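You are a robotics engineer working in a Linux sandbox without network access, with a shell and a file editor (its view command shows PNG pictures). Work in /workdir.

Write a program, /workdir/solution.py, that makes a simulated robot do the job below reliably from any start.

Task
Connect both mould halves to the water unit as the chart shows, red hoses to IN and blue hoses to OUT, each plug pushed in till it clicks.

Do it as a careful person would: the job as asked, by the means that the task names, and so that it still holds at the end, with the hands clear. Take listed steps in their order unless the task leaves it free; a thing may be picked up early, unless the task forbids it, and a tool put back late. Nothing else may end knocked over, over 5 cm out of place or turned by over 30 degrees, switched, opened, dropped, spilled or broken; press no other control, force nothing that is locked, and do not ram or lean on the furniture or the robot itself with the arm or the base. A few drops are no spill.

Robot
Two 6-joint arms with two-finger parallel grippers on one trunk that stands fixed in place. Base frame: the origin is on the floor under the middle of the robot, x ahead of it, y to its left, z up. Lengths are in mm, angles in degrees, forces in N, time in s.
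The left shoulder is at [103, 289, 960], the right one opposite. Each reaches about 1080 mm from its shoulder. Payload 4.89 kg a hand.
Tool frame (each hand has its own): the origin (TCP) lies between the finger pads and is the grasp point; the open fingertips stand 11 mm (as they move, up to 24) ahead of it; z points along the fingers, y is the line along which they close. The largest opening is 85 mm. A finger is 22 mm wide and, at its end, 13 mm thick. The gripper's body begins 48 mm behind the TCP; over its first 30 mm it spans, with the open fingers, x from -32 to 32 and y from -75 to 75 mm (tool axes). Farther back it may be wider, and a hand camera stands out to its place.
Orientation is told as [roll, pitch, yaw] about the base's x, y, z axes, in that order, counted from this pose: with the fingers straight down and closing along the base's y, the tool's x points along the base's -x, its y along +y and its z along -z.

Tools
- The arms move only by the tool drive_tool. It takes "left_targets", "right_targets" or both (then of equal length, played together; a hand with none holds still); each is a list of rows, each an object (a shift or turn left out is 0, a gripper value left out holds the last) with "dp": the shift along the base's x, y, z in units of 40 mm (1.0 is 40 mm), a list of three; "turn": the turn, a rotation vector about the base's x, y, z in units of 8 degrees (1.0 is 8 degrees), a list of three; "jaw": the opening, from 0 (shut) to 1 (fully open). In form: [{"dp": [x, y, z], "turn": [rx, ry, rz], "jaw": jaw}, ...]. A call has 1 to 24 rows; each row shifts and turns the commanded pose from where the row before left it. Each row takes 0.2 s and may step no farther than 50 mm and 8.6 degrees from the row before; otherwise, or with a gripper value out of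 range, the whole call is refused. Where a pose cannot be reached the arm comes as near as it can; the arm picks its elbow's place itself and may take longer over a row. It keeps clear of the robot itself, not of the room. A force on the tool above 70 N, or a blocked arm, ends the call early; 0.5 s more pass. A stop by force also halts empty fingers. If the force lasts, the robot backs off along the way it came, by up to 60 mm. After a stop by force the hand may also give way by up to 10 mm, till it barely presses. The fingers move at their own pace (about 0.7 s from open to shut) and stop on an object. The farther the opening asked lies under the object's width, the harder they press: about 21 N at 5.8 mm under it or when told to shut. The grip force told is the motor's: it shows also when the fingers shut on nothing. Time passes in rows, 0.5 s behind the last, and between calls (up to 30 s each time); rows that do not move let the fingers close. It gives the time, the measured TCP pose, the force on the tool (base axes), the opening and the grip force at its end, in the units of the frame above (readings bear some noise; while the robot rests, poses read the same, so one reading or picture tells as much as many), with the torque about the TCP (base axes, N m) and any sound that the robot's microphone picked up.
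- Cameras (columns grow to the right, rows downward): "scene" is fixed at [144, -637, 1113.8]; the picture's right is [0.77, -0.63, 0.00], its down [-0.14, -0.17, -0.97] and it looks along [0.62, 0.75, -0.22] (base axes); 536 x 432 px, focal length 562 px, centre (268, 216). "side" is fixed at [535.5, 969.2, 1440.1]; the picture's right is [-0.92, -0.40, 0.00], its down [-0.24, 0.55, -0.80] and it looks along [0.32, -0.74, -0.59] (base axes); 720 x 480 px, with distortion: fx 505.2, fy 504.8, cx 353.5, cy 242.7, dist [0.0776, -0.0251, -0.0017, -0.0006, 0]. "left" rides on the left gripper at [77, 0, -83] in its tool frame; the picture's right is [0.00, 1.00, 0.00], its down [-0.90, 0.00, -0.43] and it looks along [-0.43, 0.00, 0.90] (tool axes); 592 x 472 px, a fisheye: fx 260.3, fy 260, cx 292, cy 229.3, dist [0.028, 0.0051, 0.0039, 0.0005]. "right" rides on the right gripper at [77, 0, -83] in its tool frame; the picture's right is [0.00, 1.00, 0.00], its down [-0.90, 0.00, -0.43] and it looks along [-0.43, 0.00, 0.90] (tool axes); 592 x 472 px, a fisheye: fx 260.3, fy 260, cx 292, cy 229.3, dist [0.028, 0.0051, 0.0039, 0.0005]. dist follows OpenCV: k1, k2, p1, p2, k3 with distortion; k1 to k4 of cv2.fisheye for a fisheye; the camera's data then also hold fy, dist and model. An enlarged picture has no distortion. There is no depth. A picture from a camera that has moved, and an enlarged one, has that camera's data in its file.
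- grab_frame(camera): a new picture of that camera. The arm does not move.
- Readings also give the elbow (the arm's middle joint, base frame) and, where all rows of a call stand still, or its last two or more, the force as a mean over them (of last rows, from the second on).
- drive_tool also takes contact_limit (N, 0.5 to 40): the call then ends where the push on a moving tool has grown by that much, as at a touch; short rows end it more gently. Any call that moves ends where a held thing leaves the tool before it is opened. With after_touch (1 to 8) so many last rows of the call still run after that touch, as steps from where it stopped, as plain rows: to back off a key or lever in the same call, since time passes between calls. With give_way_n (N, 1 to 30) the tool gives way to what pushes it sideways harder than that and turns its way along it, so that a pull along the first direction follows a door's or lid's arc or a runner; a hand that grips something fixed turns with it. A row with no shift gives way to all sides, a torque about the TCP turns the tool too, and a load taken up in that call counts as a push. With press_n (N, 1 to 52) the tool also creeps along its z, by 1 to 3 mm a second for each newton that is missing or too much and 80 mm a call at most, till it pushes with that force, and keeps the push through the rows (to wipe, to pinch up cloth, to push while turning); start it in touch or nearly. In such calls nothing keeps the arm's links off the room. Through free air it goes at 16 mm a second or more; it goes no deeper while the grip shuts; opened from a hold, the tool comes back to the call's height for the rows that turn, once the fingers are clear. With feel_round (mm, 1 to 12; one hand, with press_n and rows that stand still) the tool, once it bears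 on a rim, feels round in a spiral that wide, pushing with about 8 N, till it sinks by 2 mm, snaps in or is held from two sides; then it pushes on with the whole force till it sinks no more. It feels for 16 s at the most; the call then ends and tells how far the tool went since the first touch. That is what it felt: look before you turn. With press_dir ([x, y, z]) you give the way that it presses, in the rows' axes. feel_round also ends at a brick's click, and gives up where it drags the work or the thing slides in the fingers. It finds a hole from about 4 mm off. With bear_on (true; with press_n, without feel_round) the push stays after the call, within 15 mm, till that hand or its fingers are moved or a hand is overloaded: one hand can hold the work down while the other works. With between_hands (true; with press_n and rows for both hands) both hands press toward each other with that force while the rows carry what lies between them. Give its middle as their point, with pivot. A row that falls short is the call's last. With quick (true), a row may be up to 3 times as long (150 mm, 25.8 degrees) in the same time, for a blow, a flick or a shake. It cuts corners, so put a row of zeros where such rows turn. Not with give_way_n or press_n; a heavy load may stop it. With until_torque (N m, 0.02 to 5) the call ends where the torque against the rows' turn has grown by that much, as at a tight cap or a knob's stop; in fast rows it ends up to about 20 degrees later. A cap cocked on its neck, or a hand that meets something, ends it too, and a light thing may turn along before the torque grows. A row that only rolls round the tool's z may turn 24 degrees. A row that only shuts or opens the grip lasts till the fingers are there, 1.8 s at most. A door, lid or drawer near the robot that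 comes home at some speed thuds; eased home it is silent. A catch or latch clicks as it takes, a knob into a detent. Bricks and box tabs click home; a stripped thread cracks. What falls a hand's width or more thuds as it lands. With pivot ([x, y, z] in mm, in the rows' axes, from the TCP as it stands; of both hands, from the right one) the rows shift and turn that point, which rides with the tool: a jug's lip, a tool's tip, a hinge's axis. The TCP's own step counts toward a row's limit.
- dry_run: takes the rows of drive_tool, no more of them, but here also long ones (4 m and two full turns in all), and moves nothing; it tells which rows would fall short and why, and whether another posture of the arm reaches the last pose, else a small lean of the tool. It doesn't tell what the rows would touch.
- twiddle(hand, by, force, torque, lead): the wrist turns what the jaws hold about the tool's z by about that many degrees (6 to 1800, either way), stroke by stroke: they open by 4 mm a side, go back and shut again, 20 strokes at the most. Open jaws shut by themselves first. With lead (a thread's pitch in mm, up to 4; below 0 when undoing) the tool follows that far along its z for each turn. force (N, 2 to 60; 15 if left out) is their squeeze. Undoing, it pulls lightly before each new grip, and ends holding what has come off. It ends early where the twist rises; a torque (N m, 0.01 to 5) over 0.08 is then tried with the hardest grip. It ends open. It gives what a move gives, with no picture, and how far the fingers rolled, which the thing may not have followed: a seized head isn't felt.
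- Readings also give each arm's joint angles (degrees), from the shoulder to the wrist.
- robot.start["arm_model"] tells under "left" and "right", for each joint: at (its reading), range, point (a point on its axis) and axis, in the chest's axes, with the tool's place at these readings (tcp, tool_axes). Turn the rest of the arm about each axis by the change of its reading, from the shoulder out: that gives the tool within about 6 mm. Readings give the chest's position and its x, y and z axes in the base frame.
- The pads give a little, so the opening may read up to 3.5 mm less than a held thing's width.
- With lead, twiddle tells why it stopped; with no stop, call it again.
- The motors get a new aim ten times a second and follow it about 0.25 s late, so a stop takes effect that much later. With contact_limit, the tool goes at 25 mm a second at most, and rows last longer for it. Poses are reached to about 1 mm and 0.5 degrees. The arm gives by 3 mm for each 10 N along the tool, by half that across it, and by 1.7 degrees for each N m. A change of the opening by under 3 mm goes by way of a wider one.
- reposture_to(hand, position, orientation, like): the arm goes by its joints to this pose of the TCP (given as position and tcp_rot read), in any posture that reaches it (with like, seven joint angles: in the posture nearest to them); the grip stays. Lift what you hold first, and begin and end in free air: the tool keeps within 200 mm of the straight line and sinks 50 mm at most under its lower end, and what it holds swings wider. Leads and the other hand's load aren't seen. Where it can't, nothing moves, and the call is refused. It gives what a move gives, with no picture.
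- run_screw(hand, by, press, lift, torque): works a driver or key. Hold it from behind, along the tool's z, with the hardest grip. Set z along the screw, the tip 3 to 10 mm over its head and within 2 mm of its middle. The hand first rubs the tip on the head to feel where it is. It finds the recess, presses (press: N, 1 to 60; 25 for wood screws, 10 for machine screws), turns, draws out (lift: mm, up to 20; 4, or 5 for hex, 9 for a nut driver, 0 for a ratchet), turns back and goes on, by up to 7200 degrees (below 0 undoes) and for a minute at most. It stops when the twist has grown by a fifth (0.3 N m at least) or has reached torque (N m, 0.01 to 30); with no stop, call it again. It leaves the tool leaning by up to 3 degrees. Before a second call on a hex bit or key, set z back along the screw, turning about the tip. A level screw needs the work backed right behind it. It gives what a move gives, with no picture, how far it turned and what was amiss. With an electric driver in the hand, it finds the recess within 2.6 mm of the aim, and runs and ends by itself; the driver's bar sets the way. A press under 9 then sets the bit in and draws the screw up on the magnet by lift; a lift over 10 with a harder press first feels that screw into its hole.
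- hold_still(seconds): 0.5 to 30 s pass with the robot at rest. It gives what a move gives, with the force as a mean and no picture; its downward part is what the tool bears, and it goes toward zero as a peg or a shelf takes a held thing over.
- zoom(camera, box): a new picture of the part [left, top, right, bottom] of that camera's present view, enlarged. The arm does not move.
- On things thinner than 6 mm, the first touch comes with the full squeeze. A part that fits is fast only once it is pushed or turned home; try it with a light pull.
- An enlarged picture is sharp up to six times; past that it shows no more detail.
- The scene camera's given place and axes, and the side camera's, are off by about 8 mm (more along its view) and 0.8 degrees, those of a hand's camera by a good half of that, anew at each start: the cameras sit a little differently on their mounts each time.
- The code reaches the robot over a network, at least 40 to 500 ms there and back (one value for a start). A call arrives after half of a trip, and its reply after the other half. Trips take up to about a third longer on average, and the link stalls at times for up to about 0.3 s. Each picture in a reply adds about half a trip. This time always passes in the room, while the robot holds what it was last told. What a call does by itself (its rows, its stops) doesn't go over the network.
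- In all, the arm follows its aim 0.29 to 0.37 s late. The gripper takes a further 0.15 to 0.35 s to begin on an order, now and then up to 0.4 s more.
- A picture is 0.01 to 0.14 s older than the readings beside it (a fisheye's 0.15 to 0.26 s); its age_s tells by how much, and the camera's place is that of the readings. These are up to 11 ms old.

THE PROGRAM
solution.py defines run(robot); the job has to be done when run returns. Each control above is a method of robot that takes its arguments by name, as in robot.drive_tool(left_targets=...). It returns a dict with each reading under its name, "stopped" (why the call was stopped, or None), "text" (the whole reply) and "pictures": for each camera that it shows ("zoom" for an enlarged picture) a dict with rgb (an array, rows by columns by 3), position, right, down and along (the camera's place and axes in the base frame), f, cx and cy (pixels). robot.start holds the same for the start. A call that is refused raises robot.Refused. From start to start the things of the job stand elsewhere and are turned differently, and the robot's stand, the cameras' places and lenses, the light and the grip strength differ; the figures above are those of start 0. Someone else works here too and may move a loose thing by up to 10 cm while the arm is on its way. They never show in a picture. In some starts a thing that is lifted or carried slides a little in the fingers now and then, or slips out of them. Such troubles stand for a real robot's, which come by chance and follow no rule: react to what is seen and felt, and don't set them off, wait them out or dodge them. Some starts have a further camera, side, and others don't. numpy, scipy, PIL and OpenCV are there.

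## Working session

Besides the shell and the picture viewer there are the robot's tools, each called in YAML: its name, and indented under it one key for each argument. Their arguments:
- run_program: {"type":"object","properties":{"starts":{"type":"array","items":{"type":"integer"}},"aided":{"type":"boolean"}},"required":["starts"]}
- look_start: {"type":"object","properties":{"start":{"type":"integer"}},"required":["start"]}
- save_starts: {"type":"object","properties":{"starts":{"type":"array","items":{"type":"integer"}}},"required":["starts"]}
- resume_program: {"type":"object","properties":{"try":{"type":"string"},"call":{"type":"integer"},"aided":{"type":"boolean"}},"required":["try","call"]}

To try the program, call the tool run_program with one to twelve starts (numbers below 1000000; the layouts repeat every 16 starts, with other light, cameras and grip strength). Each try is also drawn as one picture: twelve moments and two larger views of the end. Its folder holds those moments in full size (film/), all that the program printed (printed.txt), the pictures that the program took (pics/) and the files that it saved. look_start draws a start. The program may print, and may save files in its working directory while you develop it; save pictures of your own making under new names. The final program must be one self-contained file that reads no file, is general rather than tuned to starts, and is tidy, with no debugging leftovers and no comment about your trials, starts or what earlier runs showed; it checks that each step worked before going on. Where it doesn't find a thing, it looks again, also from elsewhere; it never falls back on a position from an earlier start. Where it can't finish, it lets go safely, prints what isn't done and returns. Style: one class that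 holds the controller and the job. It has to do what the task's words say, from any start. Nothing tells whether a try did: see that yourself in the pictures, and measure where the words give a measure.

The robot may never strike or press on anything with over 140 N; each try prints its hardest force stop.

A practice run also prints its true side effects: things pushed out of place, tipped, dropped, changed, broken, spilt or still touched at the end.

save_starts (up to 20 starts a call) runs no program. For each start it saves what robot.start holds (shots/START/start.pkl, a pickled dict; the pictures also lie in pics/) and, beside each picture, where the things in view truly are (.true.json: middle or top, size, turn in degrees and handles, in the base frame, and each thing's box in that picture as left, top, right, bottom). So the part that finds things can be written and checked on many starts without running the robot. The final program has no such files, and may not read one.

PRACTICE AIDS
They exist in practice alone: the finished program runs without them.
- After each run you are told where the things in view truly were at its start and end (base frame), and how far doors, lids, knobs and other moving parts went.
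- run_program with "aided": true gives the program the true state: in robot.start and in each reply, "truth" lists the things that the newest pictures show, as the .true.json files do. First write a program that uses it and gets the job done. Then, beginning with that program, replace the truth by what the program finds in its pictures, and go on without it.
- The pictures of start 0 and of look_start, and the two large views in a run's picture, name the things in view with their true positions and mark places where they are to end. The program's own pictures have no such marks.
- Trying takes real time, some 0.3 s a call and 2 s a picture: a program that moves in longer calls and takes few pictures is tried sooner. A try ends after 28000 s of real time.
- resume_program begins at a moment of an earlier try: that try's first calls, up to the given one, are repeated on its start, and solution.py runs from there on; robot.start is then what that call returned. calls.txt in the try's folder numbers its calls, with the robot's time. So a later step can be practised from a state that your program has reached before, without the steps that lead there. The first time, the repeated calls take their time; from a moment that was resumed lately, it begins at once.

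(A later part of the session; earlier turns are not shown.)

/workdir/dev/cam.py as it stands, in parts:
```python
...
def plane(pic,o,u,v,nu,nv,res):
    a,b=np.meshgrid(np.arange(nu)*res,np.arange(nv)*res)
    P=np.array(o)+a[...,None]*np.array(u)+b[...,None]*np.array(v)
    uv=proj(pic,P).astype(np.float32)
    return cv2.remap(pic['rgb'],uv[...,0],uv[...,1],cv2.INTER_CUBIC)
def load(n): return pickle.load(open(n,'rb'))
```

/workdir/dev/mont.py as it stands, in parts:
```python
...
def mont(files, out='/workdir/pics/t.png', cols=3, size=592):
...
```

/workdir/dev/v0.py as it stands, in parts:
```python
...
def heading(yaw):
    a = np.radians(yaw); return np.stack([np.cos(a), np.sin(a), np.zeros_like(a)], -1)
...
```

```bash
cd /workdir; ls; ls dev runs; cat dev/base.py; cat dev/v0.py
```

```text
dev
pics
runs
shots
solution.py
start0
dev:
base.py
cam.py
mont.py
t1.pkl
t1.py
v0.py

runs:
002_start0
003_start0
004_start0
005_start0
006_start0
007_start16
007_start17
007_start18
007_start19
007_start20
007_start21
007_start22
007_start23
008_start24
008_start25
008_start26
008_start27
008_start28
008_start29
008_start30
008_start31
import time, pickle, os
import numpy as np, cv2
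from scipy.spatial.transform import Rotation as Rot
R0 = np.diag([-1., 1., -1.])
def rpy(r): return Rot.from_euler('xyz', r, degrees=True).as_matrix() @ R0
def ori(yaw, tilt, roll=0): return rpy([roll, -tilt, yaw])
class B:
    def __init__(s, robot):
        s.r = robot; s.last = robot.start; s.n = 0
    def pose(s, h): return np.array(s.last[h+'_position'], float), rpy(s.last[h+'_tcp_rot'])
    def note(s, res, tag=''):
        if 'left_position' in res: s.last = res
        return res
    def show(s, h, tag=''):
        r = s.last
        print(tag, 't', r['t'], r[h+'_position'], r[h+'_tcp_rot'], 'F', r[h+'_wrist_force'], 'T', r[h+'_ft_torque'], 'w', r[h+'_grip_width'], r[h+'_grasp_force'], 'stop', r['stopped'], list(r.get('pictures', {})), {k: v for k, v in r.items() if 'sound' in k})
    def move(s, h, p=None, R=None, jaw=None, step=40, deg=8, extra=0, **kw):
        p0, Ra = s.pose(h)
        d = np.zeros(3) if p is None else np.array(p, float)-p0
        rv = np.zeros(3) if R is None else Rot.from_matrix(R@Ra.T).as_rotvec(degrees=True)
        n = int(max(1, np.ceil(np.linalg.norm(d)/step), np.ceil(np.linalg.norm(rv)/deg)))
        row = {'dp': list(d/n/40), 'turn': list(rv/n/8)}
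        if jaw is not None: row['jaw'] = jaw
        rows = [row]*n + [{'dp': [0, 0, 0]}]*extra
        while rows:
            res = s.note(s.r.drive_tool(**{h+'_targets': rows[:24]}, **kw)); rows = rows[24:]
            if res['stopped']: break
        return res
    def save(s, name, pic):
        pickle.dump({'pic': dict(pic), 'read': {k: v for k, v in s.last.items() if k != 'pictures'}}, open(name+'.pkl', 'wb'))
from types import SimpleNamespace as Record
import cv2, numpy as np
from scipy.ndimage import gaussian_filter1d
from scipy.optimize import least_squares
from scipy.spatial.transform import Rotation
UP = np.array([0., 0., 1.])
MOUNT = np.array([76.6, 0., -83.5])
MOUNT_AXES = np.array([[0., 1., 0.], [-0.9028, 0., -0.4302], [-0.4302, 0., 0.9028]])
TINT = {'red': np.array([1., -1., 0.]), 'blue': np.array([-1., 0., 1.]), 'brass': np.array([0., 1., -1.]), 'dark': -np.ones(3)/3}
def unit(v): return v/np.maximum(np.linalg.norm(v, axis=-1, keepdims=True), 1e-9)
def heading(yaw):
    a = np.radians(yaw); return np.stack([np.cos(a), np.sin(a), np.zeros_like(a)], -1)
def ramp(v, lo, hi): return np.clip((v-lo)/(hi-lo), 0, 1)
def make_view(pic, lens=MOUNT):
    axes = np.array([pic['right'], pic['down'], pic['along']], float)
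    tool = axes.T @ MOUNT_AXES
    rgb = pic['rgb'].astype(np.float32)+4
    px = rgb[::4, ::4].reshape(-1, 3)
    px = px[(px.min(1) > 0.55*px.max(1)) & (px.max(1) < 254)]
    rgb /= np.median(px[px[:, 1] >= np.median(px[:, 1])], 0)
    soft = np.log(cv2.GaussianBlur(rgb, (0, 0), 0.7))
    a, b = soft[..., 0]-soft[..., 1], soft[..., 2]-soft[..., 1]
    lit = ramp(soft.max(2), -2.0, -1.6)
    tcp = pic['position']-tool@MOUNT
    return Record(axes=axes, tool=tool, tcp=tcp, eye=tcp+tool@lens, rgb=rgb, f=np.array([pic['f'], pic.get('fy', pic['f'])]), c=np.array([pic['cx'], pic['cy']]),
        dist=pic['dist'] if pic.get('model') == 'fisheye' else None, a=a, b=b,
        red=lit*ramp(a+0.3*b, 0.25, 0.6), blue=lit*ramp(b-a, 0.4, 0.8), brass=lit*ramp(-b, 0.2, 0.6)*ramp(a, 0.8, 0.55))
def project(v, P):
    c = (P-v.eye)@v.axes.T
    if v.dist is None:
        s = 1/np.maximum(c[..., 2], 1e-3)
    else:
        r = np.maximum(np.hypot(c[..., 0], c[..., 1]), 1e-9); t = np.arctan2(r, c[..., 2])
        s = t*np.polyval([*v.dist[::-1], 1], t*t)/r
    return v.c+v.f*c[..., :2]*s[..., None]
def rays(v, uv):
    xy = (uv-v.c)/v.f
    if v.dist is None: z = np.ones(xy.shape[:-1])
    else:
        r = t = np.maximum(np.linalg.norm(xy, axis=-1), 1e-9)
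        for _ in range(6): t = r/np.polyval([*v.dist[::-1], 1], t*t)
        z = r/np.tan(t)
    return unit(np.concatenate([xy, z[..., None]], -1))@v.axes
def sample(img, uv):
    flat = uv.reshape(-1, 2).astype(np.float32)
    n = len(flat); flat = np.pad(flat, ((0, -n % 1024), (0, 0))).reshape(-1, 1024, 2)
    out = cv2.remap(img, flat, None, cv2.INTER_LINEAR)
    return out.reshape(-1, *img.shape[2:])[:n].reshape(uv.shape[:-1]+img.shape[2:])
def fit_outline(v, outline, guess, sigma, reaches, start=None):
    x = np.array(guess if start is None else start, float)
    points = lambda x: np.concatenate([p for p, _, _ in outline(x)])
    for reach in reaches:
        normals, tints = [], []
        for line, inside, tint in outline(x):
            uv = project(v, line)
            n = unit(np.gradient(uv, axis=0))[:, ::-1]*[1, -1]
            normals.append(n*np.sign(np.sum(n*(uv-project(v, inside)))))
            tints.append(np.tile(tint, (len(line), 1)))
        n, tints, P = np.concatenate(normals), np.concatenate(tints), points(x)
        uv = project(v, P)
        px = v.f[0]/np.mean((P-v.eye)@v.axes[2])
        t = np.arange(-(reach*px+2), reach*px+2.1, 0.5)
        prof = np.einsum('ntc,nc->nt', sample(v.rgb, uv[:, None]+t[:, None]*n[:, None]), tints)
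        drop = -gaussian_filter1d(prof, 2.4, axis=1, order=1, mode='nearest')*2
        k = np.clip(drop.argmax(1), 1, len(t)-2); i = np.arange(len(k))
        l, m, r = drop[i, k-1], drop[i, k], drop[i, k+1]
        off = t[k]+0.5*np.clip((l-r)/np.minimum(2*(l-2*m+r), -1e-9), -1, 1)
        inside = np.all((uv > 3) & (uv < np.array(v.rgb.shape[1::-1])-4), 1)
        w = ramp(m, 0.008, 0.035)*inside*(m >= np.maximum(l, r))
        tol = max(0.15*reach*px, 0.5)
        def res(x): return np.concatenate([w*(np.sum((project(v, points(x))-uv)*n, 1)-off)/tol])
        def full(x):
            e = res(x); return np.concatenate([np.sign(e)*np.sqrt(np.log1p(e*e))*0.5, (x-guess)/sigma])
        x = least_squares(full, x, x_scale=np.array(sigma, float), max_nfev=25).x
    e = res(x)
    v.debug = (uv+off[:, None]*n, w, project(v, points(x)), e*tol/np.maximum(w, 1e-6)/px)
    return x, float(np.mean((np.abs(e) < 1.5) & (w > 0.3)))
def finger_outline(v, w, shift):
    out = []
    for s in (-1, 1):
        y = s*w/2
        mid = np.array([0, y+3*s, 0.])
        out.append((np.linspace([-11, y, -20], [-11, y, 4], 16), mid))
        out.append((np.linspace([9.7, y+s, 9.7], [9.7, y+5.5*s, 9.7], 8), mid))
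    return [(v.tcp+(p-shift)@v.tool.T, v.tcp+v.tool@(m-shift), TINT['dark']) for p, m in out]
def calibrate(v, w):
    return fit_outline(v, lambda x: finger_outline(v, w, x), np.zeros(3), [8, 8, 8], (10, 6, 3, 1.5, 1))
def ring_outline(centre, yaw, colour, lo=0, hi=360):
    a = np.radians(np.linspace(lo, hi, 37)[:-1])[:, None]
    circle = np.cos(a)*heading(yaw+90)+np.sin(a)*UP
    return [(centre+14*circle, centre, TINT[colour]), (centre+10.5*circle, centre, TINT['brass']), (centre+5.3*circle, centre, -TINT['brass'])]
def find_rings(v):
    found = []
    yellow = (v.b < -0.16) & (v.a < 0.2-0.4*v.b) & (v.rgb.max(2) > 0.25)
    yellow = (v.b+0.3*np.abs(v.a-0.15) < -0.1) & (v.rgb.max(2) > 0.25) & (v.a < 0.45)
    n, lab, stats, _ = cv2.connectedComponentsWithStats(yellow.astype(np.uint8))
    a = np.radians(np.arange(0, 360, 15)); circle = np.stack([np.cos(a), np.sin(a)], 1)
    for i in range(1, n):
        x, y, w, h, area = stats[i]
        if area < 20 or max(w, h) > 150: continue
        pts = np.argwhere(lab[y:y+h, x:x+w] == i)[:, ::-1]+[x, y]
        hull = cv2.convexHull(pts.astype(np.int32))
        m = cv2.moments(hull)
        if m['m00'] < 15: continue
        mid = np.array([m['m10'], m['m01']])/m['m00']
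        val, vec = np.linalg.eigh(np.array([[m['mu20'], m['mu11']], [m['mu11'], m['mu02']]])/m['m00'])
        rim = circle@(vec*(2*np.sqrt(val)+0.5)).T
        rgb = lambda k: sample(v.rgb, mid+k*rim)
        for colour in ('red', 'blue'):
            band = np.max([rgb(k)@TINT[colour] for k in (1.1, 1.2, 1.3)], 0)-np.maximum(rgb(1.8)@TINT[colour], rgb(0.7)@TINT[colour])
            if np.mean(band > 0.04) < 0.8: continue
            ray = rays(v, mid)
            width = np.ptp(unit(np.cross(ray, UP))@(rays(v, mid+rim)).T)
            guess = np.append(v.eye+ray*21*np.hypot(ray[0], 0)/np.hypot(*ray[:2])/width, 0)
            x_, q = fit_outline(v, lambda x: ring_outline(x[:3], x[3], colour), guess, [60, 60, 60, 30], (2, 1.5, 1))
            found.append(Record(colour=colour, centre=x_[:3], yaw=x_[3], q=q, ray=unit(x_[:3]-v.eye), eye=v.eye))
    return found
```

```bash
cd /workdir; cat dev/t1.py dev/cam.py dev/mont.py; cat solution.py | tail -50
```

```text
from v0 import *
from cam import load
import glob, pickle, time
res={}
for d in sorted(glob.glob('../runs/00[78]_start*')):
  for h in ('left','right'):
    o=[]
    for n in ('fing','far','near'):
        x=load(f'{d}/{n}_{h}.pkl'); v=make_view(x['pic'])
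        s,q=calibrate(v,x['read'][h+'_grip_width']); o.append((s,q))
    R={}
    for n in ('far','near'):
        x=load(f'{d}/{n}_{h}.pkl'); v=make_view(x['pic'],MOUNT+o[1][0])
        t=time.time(); R[n]=sorted(find_rings(v),key=lambda r:-r.centre[1])
    res[d,h]=(o,R)
    print(d[-2:],h[0],' '.join('%s %.2f'%(s.round(1),q) for s,q in o),'|',' | '.join(''.join(r.colour[0].upper() if r.q>0.6 else r.colour[0] for r in R[n])+' z%.0f'%np.median([r.centre[2] for r in R[n]]) for n in R))
print(np.mean([o[1][0] for o,_ in res.values()],0),np.std([o[1][0] for o,_ in res.values()],0))
pickle.dump(res,open('t1.pkl','wb'))
import numpy as np, cv2, pickle
def rays(pic, uv):
    uv=np.asarray(uv,float).reshape(-1,2)
    x=(uv[:,0]-pic['cx'])/pic['f']; y=(uv[:,1]-pic['cy'])/pic.get('fy',pic['f'])
    if pic.get('model')=='fisheye':
        k=pic['dist']; rd=np.hypot(x,y); t=rd.copy()
        for _ in range(8):
            t2=t*t; t=rd/(1+t2*(k[0]+t2*(k[1]+t2*(k[2]+t2*k[3]))))
        s=np.sin(t)/np.maximum(rd,1e-9); d=np.stack([x*s,y*s,np.cos(t)],1)
    else:
        d=np.stack([x,y,np.ones_like(x)],1); d/=np.linalg.norm(d,axis=1)[:,None]
    return d@np.array([pic['right'],pic['down'],pic['along']])
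def proj(pic,P):
    c=(np.asarray(P,float)-pic['position'])@np.array([pic['right'],pic['down'],pic['along']]).T
    if pic.get('model')=='fisheye':
        k=pic['dist']; r=np.hypot(c[...,0],c[...,1]); t=np.arctan2(r,c[...,2]); t2=t*t
        s=t*(1+t2*(k[0]+t2*(k[1]+t2*(k[2]+t2*k[3]))))/np.maximum(r,1e-9)
    else: s=1/c[...,2]
    return np.stack([pic['cx']+pic['f']*c[...,0]*s,pic['cy']+pic.get('fy',pic['f'])*c[...,1]*s],-1)
def plane(pic,o,u,v,nu,nv,res):
    a,b=np.meshgrid(np.arange(nu)*res,np.arange(nv)*res)
    P=np.array(o)+a[...,None]*np.array(u)+b[...,None]*np.array(v)
    uv=proj(pic,P).astype(np.float32)
    return cv2.remap(pic['rgb'],uv[...,0],uv[...,1],cv2.INTER_CUBIC)
def load(n): return pickle.load(open(n,'rb'))
import sys, cv2, numpy as np, glob
def mont(files, out='/workdir/pics/t.png', cols=3, size=592):
    ims=[]
    for f in files:
        a=cv2.imread(f) if isinstance(f,str) else f
        s=size/max(a.shape[:2]); a=cv2.resize(a,None,fx=s,fy=s,interpolation=cv2.INTER_AREA)
        if isinstance(f,str): cv2.putText(a,f.split('/')[-1][:-4],(4,16),0,0.55,(0,255,255),1,cv2.LINE_AA)
        ims.append(a)
    H=max(a.shape[0] for a in ims)
    out_ims=[]
    for a in ims:
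        o=np.zeros((H,size,3),np.uint8); o[:a.shape[0],:a.shape[1]]=a; out_ims.append(o)
    while len(out_ims)%cols: out_ims.append(out_ims[0]*0)
    cv2.imwrite(out,np.vstack([np.hstack(out_ims[i:i+cols]) for i in range(0,len(out_ims),cols)]))
if __name__=='__main__':
    mont(sys.argv[3:],cols=int(sys.argv[1]),size=int(sys.argv[2]))
R0 = np.diag([-1., 1., -1.])
def rpy(r): return Rot.from_euler('xyz', r, degrees=True).as_matrix() @ R0
def ori(yaw, tilt, roll=0): return rpy([roll, -tilt, yaw])
class B:
    def __init__(s, robot):
        s.r = robot; s.last = robot.start; s.n = 0
    def pose(s, h): return np.array(s.last[h+'_position'], float), rpy(s.last[h+'_tcp_rot'])
    def note(s, res, tag=''):
        if 'left_position' in res: s.last = res
        return res
    def show(s, h, tag=''):
        r = s.last
        print(tag, 't', r['t'], r[h+'_position'], r[h+'_tcp_rot'], 'F', r[h+'_wrist_force'], 'T', r[h+'_ft_torque'], 'w', r[h+'_grip_width'], r[h+'_grasp_force'], 'stop', r['stopped'], list(r.get('pictures', {})), {k: v for k, v in r.items() if 'sound' in k})
    def move(s, h, p=None, R=None, jaw=None, step=40, deg=8, extra=0, **kw):
        p0, Ra = s.pose(h)
        d = np.zeros(3) if p is None else np.array(p, float)-p0
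        rv = np.zeros(3) if R is None else Rot.from_matrix(R@Ra.T).as_rotvec(degrees=True)
        n = int(max(1, np.ceil(np.linalg.norm(d)/step), np.ceil(np.linalg.norm(rv)/deg)))
        row = {'dp': list(d/n/40), 'turn': list(rv/n/8)}
        if jaw is not None: row['jaw'] = jaw
        rows = [row]*n + [{'dp': [0, 0, 0]}]*extra
        while rows:
            res = s.note(s.r.drive_tool(**{h+'_targets': rows[:24]}, **kw)); rows = rows[24:]
            if res['stopped']: break
        return res
    def save(s, name, pic):
        pickle.dump({'pic': dict(pic), 'read': {k: v for k, v in s.last.items() if k != 'pictures'}}, open(name+'.pkl', 'wb'))
def both(b, goals):
    rows = {}
    n = 1
    d = {}
    for h, (p, R) in goals.items():
        p0, Ra = b.pose(h)
        d[h] = (np.zeros(3) if p is None else np.array(p)-p0, Rot.from_matrix(R@Ra.T).as_rotvec(degrees=True))
        n = int(max(n, np.ceil(np.linalg.norm(d[h][0])/40), np.ceil(np.linalg.norm(d[h][1])/8)))
    for h in goals:
        rows[h+'_targets'] = [{'dp': list(d[h][0]/n/40), 'turn': list(d[h][1]/n/8)}]*n+[{'dp': [0,0,0]}]
    b.note(b.r.drive_tool(**rows))
def run(robot):
    b = B(robot)
    def pics(name, box=None):
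        for h in ('left', 'right'):
            r = robot.grab_frame(camera=h) if box is None else robot.zoom(camera=h, box=box)
            b.last['truth'] = r.get('truth')
            b.save(name+'_'+h, list(r['pictures'].values())[0])
    both(b, {h: (None, ori(0, -15)) for h in ('left', 'right')}); pics('fing', [160, 240, 430, 380])
    both(b, {h: (None, ori(0, 35)) for h in ('left', 'right')}); pics('far', [132, 70, 452, 390])
    both(b, {'left': ([690, 270, 870], ori(0, 35)), 'right': ([690, 10, 870], ori(0, 35))}); pics('near', [122, 60, 462, 400])
    both(b, {'left': ([757, 360, 1000], ori(0, -5)), 'right': ([757, -80, 1000], ori(0, -5))}); pics('over')
    b.show('left'); b.show('right')
```

```bash
cd /workdir; ls runs/007_start16 runs/007_start16/pics; python3 dev/mont.py 4 480 $(for s in 007_start16 007_start19 007_start23 008_start29; do ls runs/$s/pics/*.png | tail -2; done); cat runs/007_start16/printed.txt; python3 -c "
import pickle
x=pickle.load(open('runs/007_start16/over_left.pkl','rb'))
print(x['pic'].keys()); print({k:v for k,v in x['pic'].items() if k!='rgb'})
for t in x['read']['truth']: print(t)
print(x['read']['text'])
"
```

```text
runs/007_start16:
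calls.txt
far_left.pkl
far_right.pkl
film
film.png
fing_left.pkl
fing_right.pkl
near_left.pkl
near_right.pkl
over_left.pkl
over_right.pkl
pics
printed.txt
solution.py

runs/007_start16/pics:
000_left.json
000_left.png
000_right.json
000_right.png
000_scene.json
000_scene.png
000_side.json
000_side.png
002_zoom.json
002_zoom.png
003_zoom.json
003_zoom.png
005_zoom.json
005_zoom.png
006_zoom.json
006_zoom.png
009_zoom.json
009_zoom.png
010_zoom.json
010_zoom.png
012_left.json
012_left.png
013_right.json
013_right.png
 t 9.9 [755.9, 359.0, 998.7] [-0.3, 4.8, -0.1] F [0.3, 0.5, -0.4] T [0.0, -0.03, -0.02] w 84.9 0.1 stop None [] {}
 t 9.9 [756.2, -78.4, 1002.6] [0.2, 5.2, -0.1] F [-0.5, 0.2, -0.5] T [-0.03, -0.01, -0.04] w 85.2 0.0 stop None [] {}
dict_keys(['position', 'right', 'down', 'along', 'f', 'cx', 'cy', 'fy', 'dist', 'model', 'age_s', 'rgb'])
{'position': array([ 687.5,  360.6, 1089.1]), 'right': array([ 6.0e-04,  1.0e+00, -4.5e-03]), 'down': array([0.9359, 0.001 , 0.3524]), 'along': array([ 0.3524, -0.0043, -0.9359]), 'f': 260.3, 'cx': 292.0, 'cy': 229.3, 'fy': 260.0, 'dist': array([0.028 , 0.0051, 0.0039, 0.0005]), 'model': 'fisheye', 'age_s': 0.18}
{'name': 'red hose', 'centre': [629.0, 321.0, 745.0], 'corners': [[681.0, 147.0, 749.0], [681.0, 147.0, 749.0], [658.0, 500.0, 749.0], [658.0, 500.0, 749.0]], 'top_z': 749.0}
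{'name': 'red hose plug', 'centre': [699.0, 127.0, 749.0], 'size': [18.0, 18.0, 56.0], 'yaw': -138.0, 'tilt': 90, 'foot_top_z': [740.0, 758.0]}
{'name': 'red hose plug', 'centre': [673.0, 522.0, 749.0], 'size': [18.0, 18.0, 56.0], 'yaw': -34.0, 'tilt': 90, 'foot_top_z': [740.0, 758.0]}
{'name': 'blue hose', 'centre': [771.0, 368.0, 745.0], 'corners': [[796.0, 216.0, 749.0], [813.0, 515.0, 749.0], [813.0, 515.0, 749.0], [796.0, 216.0, 749.0]], 'top_z': 749.0}
{'name': 'blue hose plug', 'centre': [811.0, 194.0, 749.0], 'size': [18.0, 18.0, 56.0], 'yaw': -145.0, 'tilt': 90, 'foot_top_z': [740.0, 758.0]}
{'name': 'blue hose plug', 'centre': [831.0, 535.0, 749.0], 'size': [18.0, 18.0, 56.0], 'yaw': -41.0, 'tilt': 90, 'foot_top_z': [740.0, 758.0]}
{'name': 'red hose', 'centre': [724.0, -90.0, 745.0], 'corners': [[764.0, -267.0, 749.0], [764.0, -267.0, 749.0], [765.0, 87.0, 749.0], [765.0, 87.0, 749.0]], 'top_z': 749.0}
{'name': 'red hose plug', 'centre': [781.0, 108.0, 749.0], 'size': [18.0, 18.0, 56.0], 'yaw': -38.0, 'tilt': 90, 'foot_top_z': [740.0, 758.0]}
{'name': 'red hose plug', 'centre': [780.0, -288.0, 749.0], 'size': [18.0, 18.0, 56.0], 'yaw': -142.0, 'tilt': 90, 'foot_top_z': [740.0, 758.0]}
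{'name': 'blue hose', 'centre': [781.0, -80.0, 745.0], 'corners': [[826.0, -227.0, 749.0], [826.0, -227.0, 749.0], [803.0, 71.0, 749.0], [803.0, 71.0, 749.0]], 'top_z': 749.0}
{'name': 'blue hose plug', 'centre': [818.0, 94.0, 749.0], 'size': [18.0, 18.0, 56.0], 'yaw': -34.0, 'tilt': 90, 'foot_top_z': [740.0, 758.0]}
{'name': 'blue hose plug', 'centre': [844.0, -247.0, 749.0], 'size': [18.0, 18.0, 56.0], 'yaw': -138.0, 'tilt': 90, 'foot_top_z': [740.0, 758.0]}
{'name': 'mould half', 'centre': [930.0, 377.0, 780.0], 'size': [200.0, 170.0, 80.0], 'yaw': -92.0, 'tilt': 0, 'foot_top_z': [740.0, 820.0]}
{'name': 'mould half', 'centre': [968.0, -90.0, 780.0], 'size': [200.0, 170.0, 80.0], 'yaw': -92.0, 'tilt': 0, 'foot_top_z': [740.0, 820.0]}
{'name': 'water unit', 'centre': [948.0, 140.0, 805.0], 'size': [220.0, 170.0, 130.0], 'yaw': -90.0, 'tilt': 0, 'foot_top_z': [740.0, 870.0]}
{'name': 'hose chart', 'centre': [1156.0, 424.0, 873.0], 'size': [420.0, 193.0, 265.0], 'yaw': -90.0, 'tilt': 0, 'foot_top_z': [740.0, 1005.0]}
t: 9.9
left_position: [755.9, 359.0, 998.7]
left_tcp_rot: [-0.3, 4.8, -0.1]
left_wrist_force: [0.3, 0.5, -0.4]
left_ft_torque: [0.0, -0.03, -0.02]
left_grip_width: 84.9
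left_grasp_force: 0.1
left_joint angles: [-6.0, 31.5, 0.0, 69.5, 96.1, 90.3, -6.1]
left_elbow: [276.4, 435.5, 1320.5]
right_position: [756.2, -78.4, 1002.6]
right_tcp_rot: [0.2, 5.2, -0.1]
right_wrist_force: [-0.5, 0.2, -0.5]
right_ft_torque: [-0.03, -0.01, -0.04]
right_grip_width: 85.2
right_grasp_force: 0.0
right_joint angles: [15.7, 43.7, 0.0, 48.5, 87.3, 88.3, 15.8]
right_elbow: [341.0, -333.4, 1267.9]
left joints allow a turn about the tool's z of: [170.0, -180.0]
right joints allow a turn about the tool's z of: [160.0, -190.0]
chest position: [-0.6, 0.4, 960.2]
chest axes: [[1.0, -0.0001, 0.0001], [0.0001, 1.0, 0.0], [-0.0001, 0.0, 1.0]]
```

View /workdir/pics/t.png

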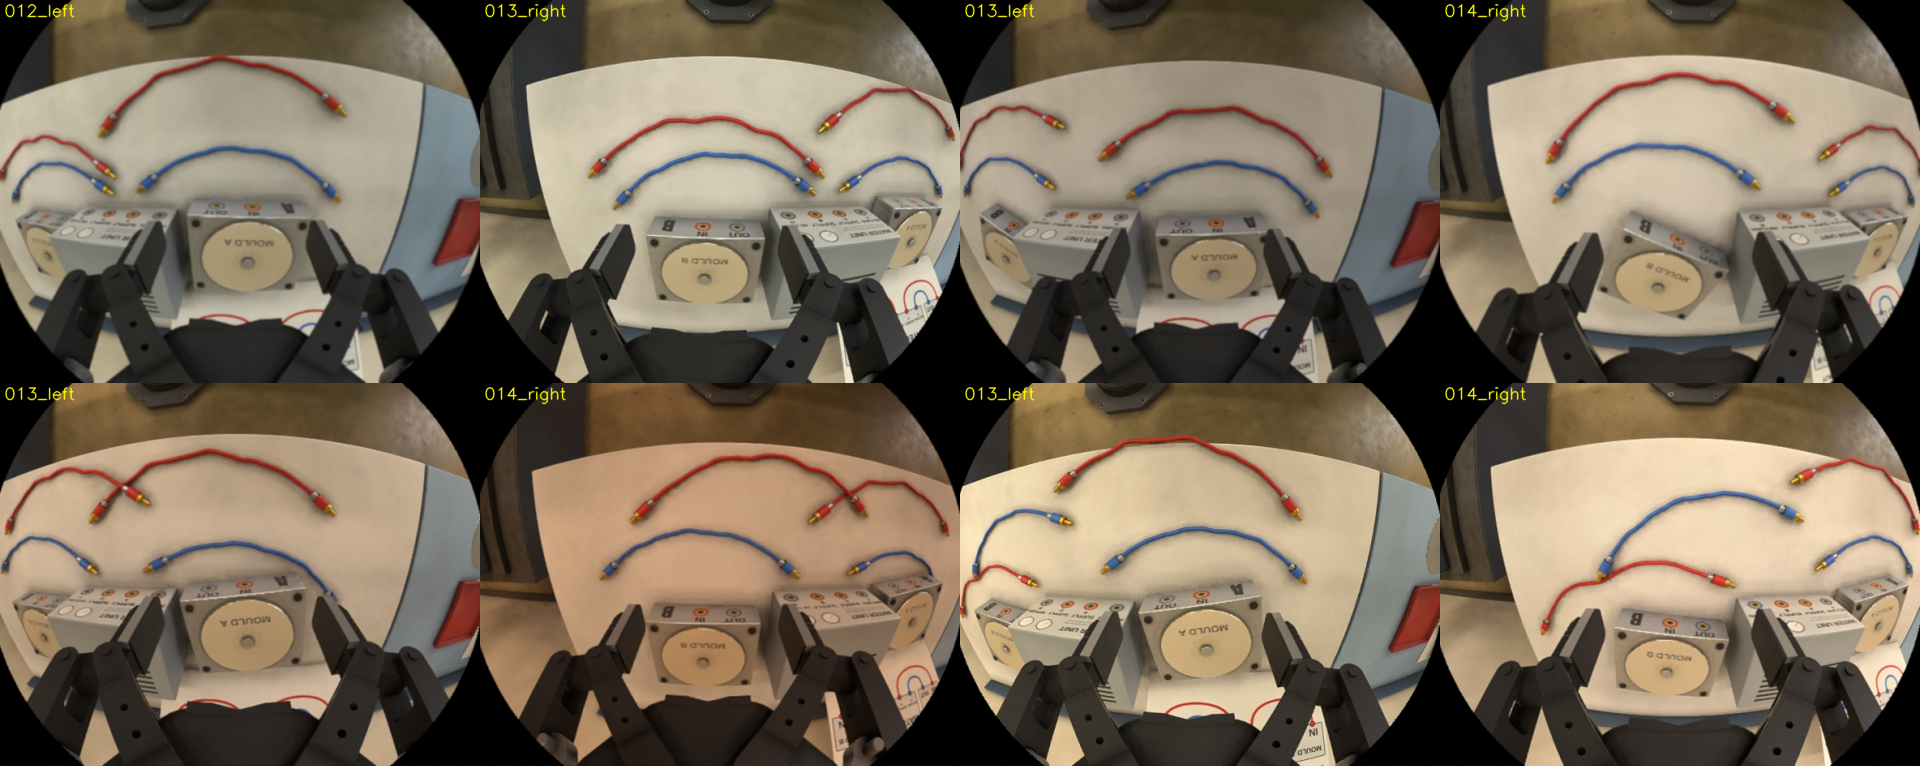

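```bash
cd /workdir/dev; cat > plan16.py <<'E'
from v0 import *
from cam import load, plane
import glob, pickle
from mont import mont
ims=[]
for d in sorted(glob.glob('../runs/00[78]_start*')):
    o=[]
    for h in ('left','right'):
        x=load(f'{d}/over_{h}.pkl')
        o.append(plane(x['pic'],[1000,700,749],[0,-1,0],[-1,0,0],560,230,2.0))
    im=np.hstack([o[0][:,:280],o[1][:,280:]])[...,::-1].copy()
    T=x['read']['truth']+load(f'{d}/over_left.pkl')['read']['truth']
    for t in T:
        if t['name'] in('mould half','water unit'):
            c=np.array(t['centre']); u=heading(t['yaw']); w=heading(t['yaw']+90)
            P=[c+a*u*t['size'][0]/2+b*w*t['size'][1]/2 for a,b in((1,1),(1,-1),(-1,-1),(-1,1))]
            cv2.polylines(im,[np.array([[(700-p[1])/2,(1000-p[0])/2] for p in P]).round().astype(np.int32)],True,(0,255,0),1)
    cv2.putText(im,str(int(d[-2:])-16),(4,20),0,0.7,(0,255,255),2)
    ims.append(im)
mont(ims,cols=3,size=560)
E
python3 plan16.py
```

```text
(no output)
```

View /workdir/pics/t.png

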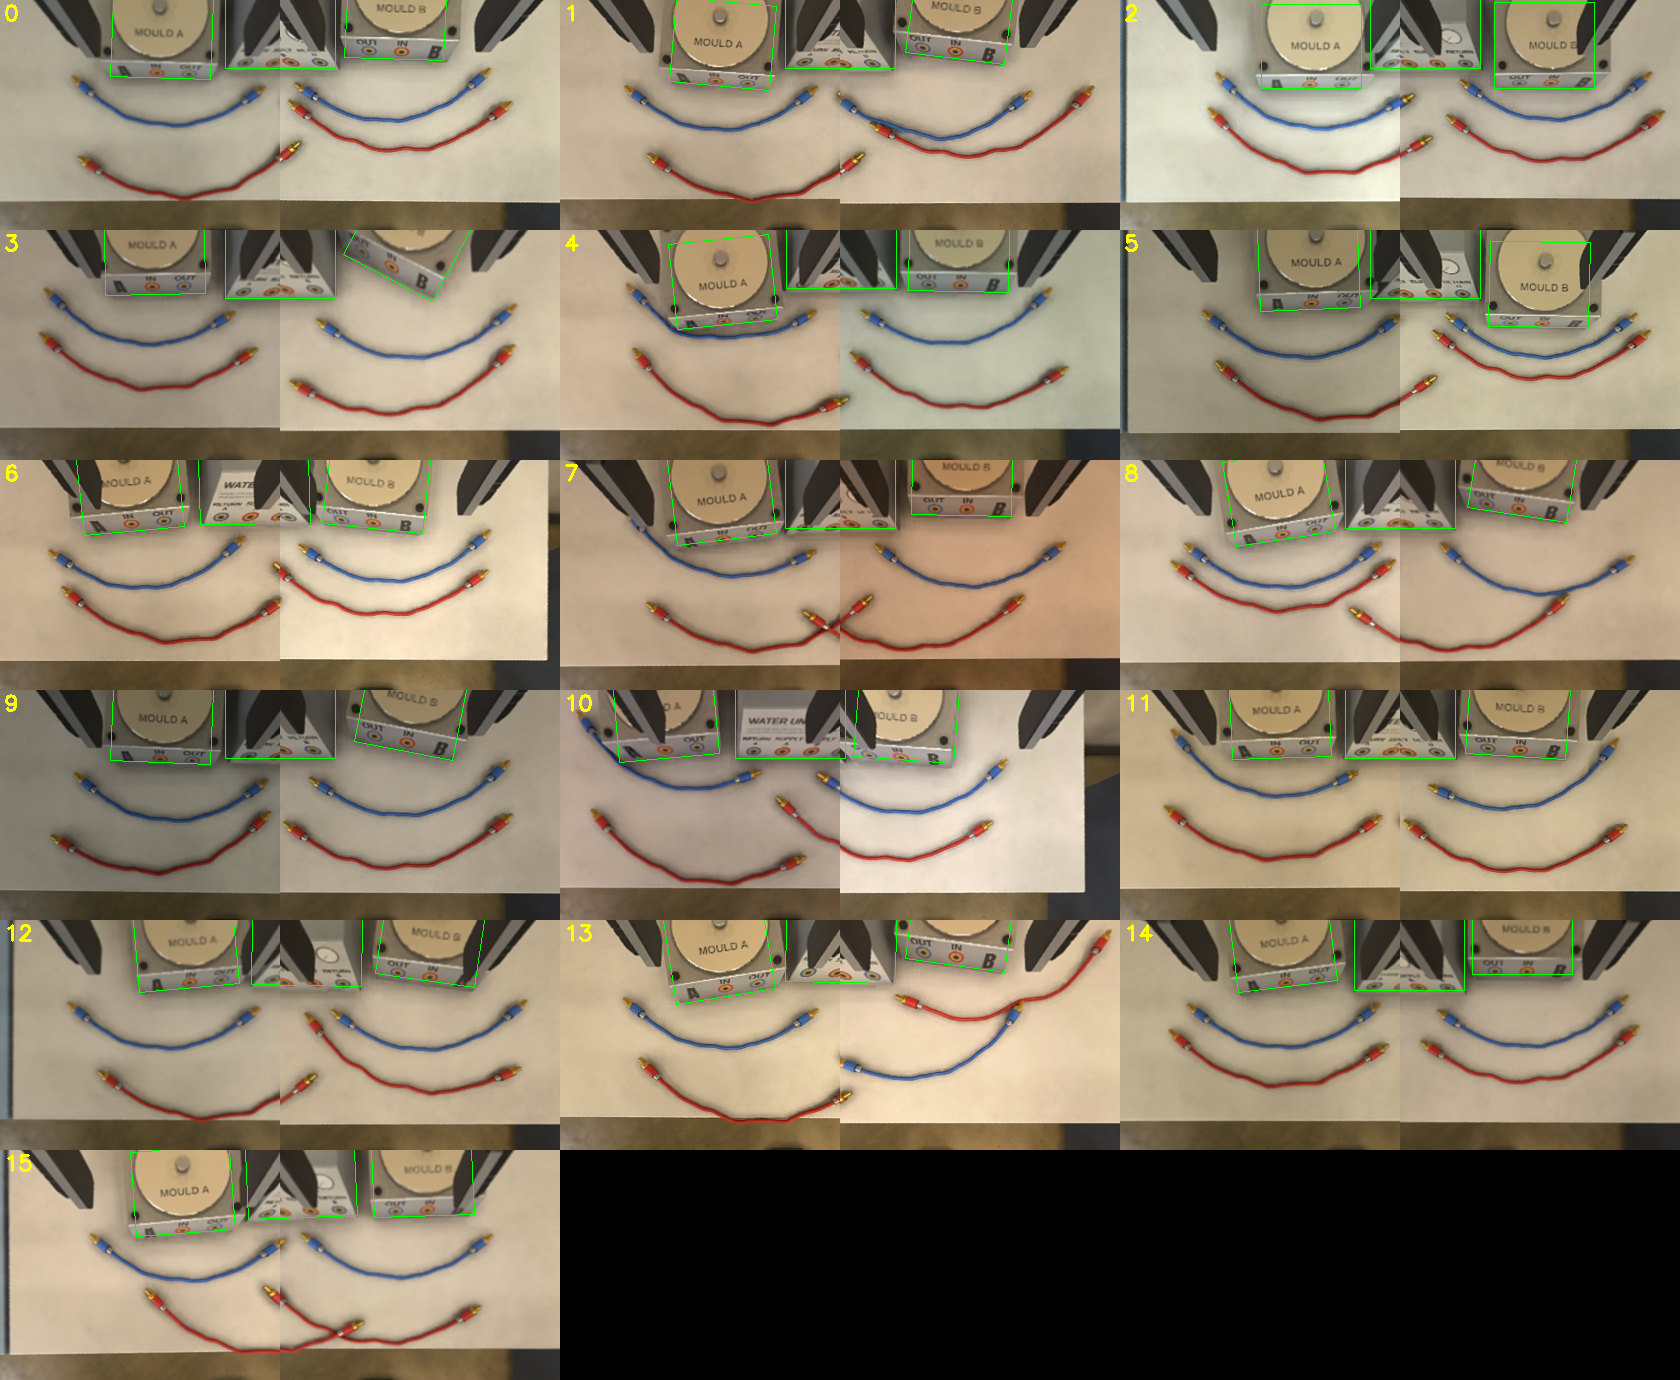

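```bash
cd /workdir; ls runs/003_start0 runs/006_start0 runs/004_start0; cd dev; cat > t2.py <<'E'
from cam import load
from mont import mont
ims=[]
for f in ['003_start0/ahover','003_start0/aprez','006_start0/apre','006_start0/bpre','006_start0/cpre','006_start0/dpre']:
    try:
        x=load(f'../runs/{f}.pkl'); ims.append(x['pic']['rgb'][...,::-1].copy()); print(f,x['pic']['f'],x['pic']['position'],x['read']['left_position'],x['read']['left_tcp_rot'],x['read']['left_grip_width'])
    except Exception as e: print(e)
mont(ims,cols=3)
E
python3 t2.py
```

```text
runs/003_start0:
adown.pkl
ahover.pkl
ain.pkl
apre.pkl
aprez.pkl
calls.txt
film
film.png
pics
printed.txt
solution.py

runs/004_start0:
a.pkl
b.pkl
calls.txt
film
film.png
pics
printed.txt
solution.py

runs/006_start0:
aover.pkl
apre.pkl
bover.pkl
bpre.pkl
calls.txt
cover.pkl
cpre.pkl
dover.pkl
dpre.pkl
film
film.png
pics
printed.txt
solution.py
003_start0/ahover 906.0 [748.5 289.9 860.9] [807.0, 203.4, 816.5] [0.2, -24.8, -55.3] 35.5
003_start0/aprez 990.9 [705.8 222.6 832.6] [810.0, 223.4, 787.8] [-0.1, -24.9, 0.3] 18.0
006_start0/apre 1230.6 [711.8 222.3 833.8] [816.8, 222.1, 792.0] [0.0, -25.3, -0.1] 17.8
006_start0/bpre 1230.6 [687.4 330.8 834.9] [791.7, 327.0, 789.8] [0.1, -24.9, -2.2] 17.5
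006_start0/cpre 1230.6 [711.3 165.9 833.8] [815.2, 166.9, 790.3] [0.2, -25.2, 0.3] 18.2
006_start0/dpre 1230.6 [693.5 388.9 836.3] [797.0, 385.4, 792.1] [0.0, -24.8, -2.0] 17.2
```

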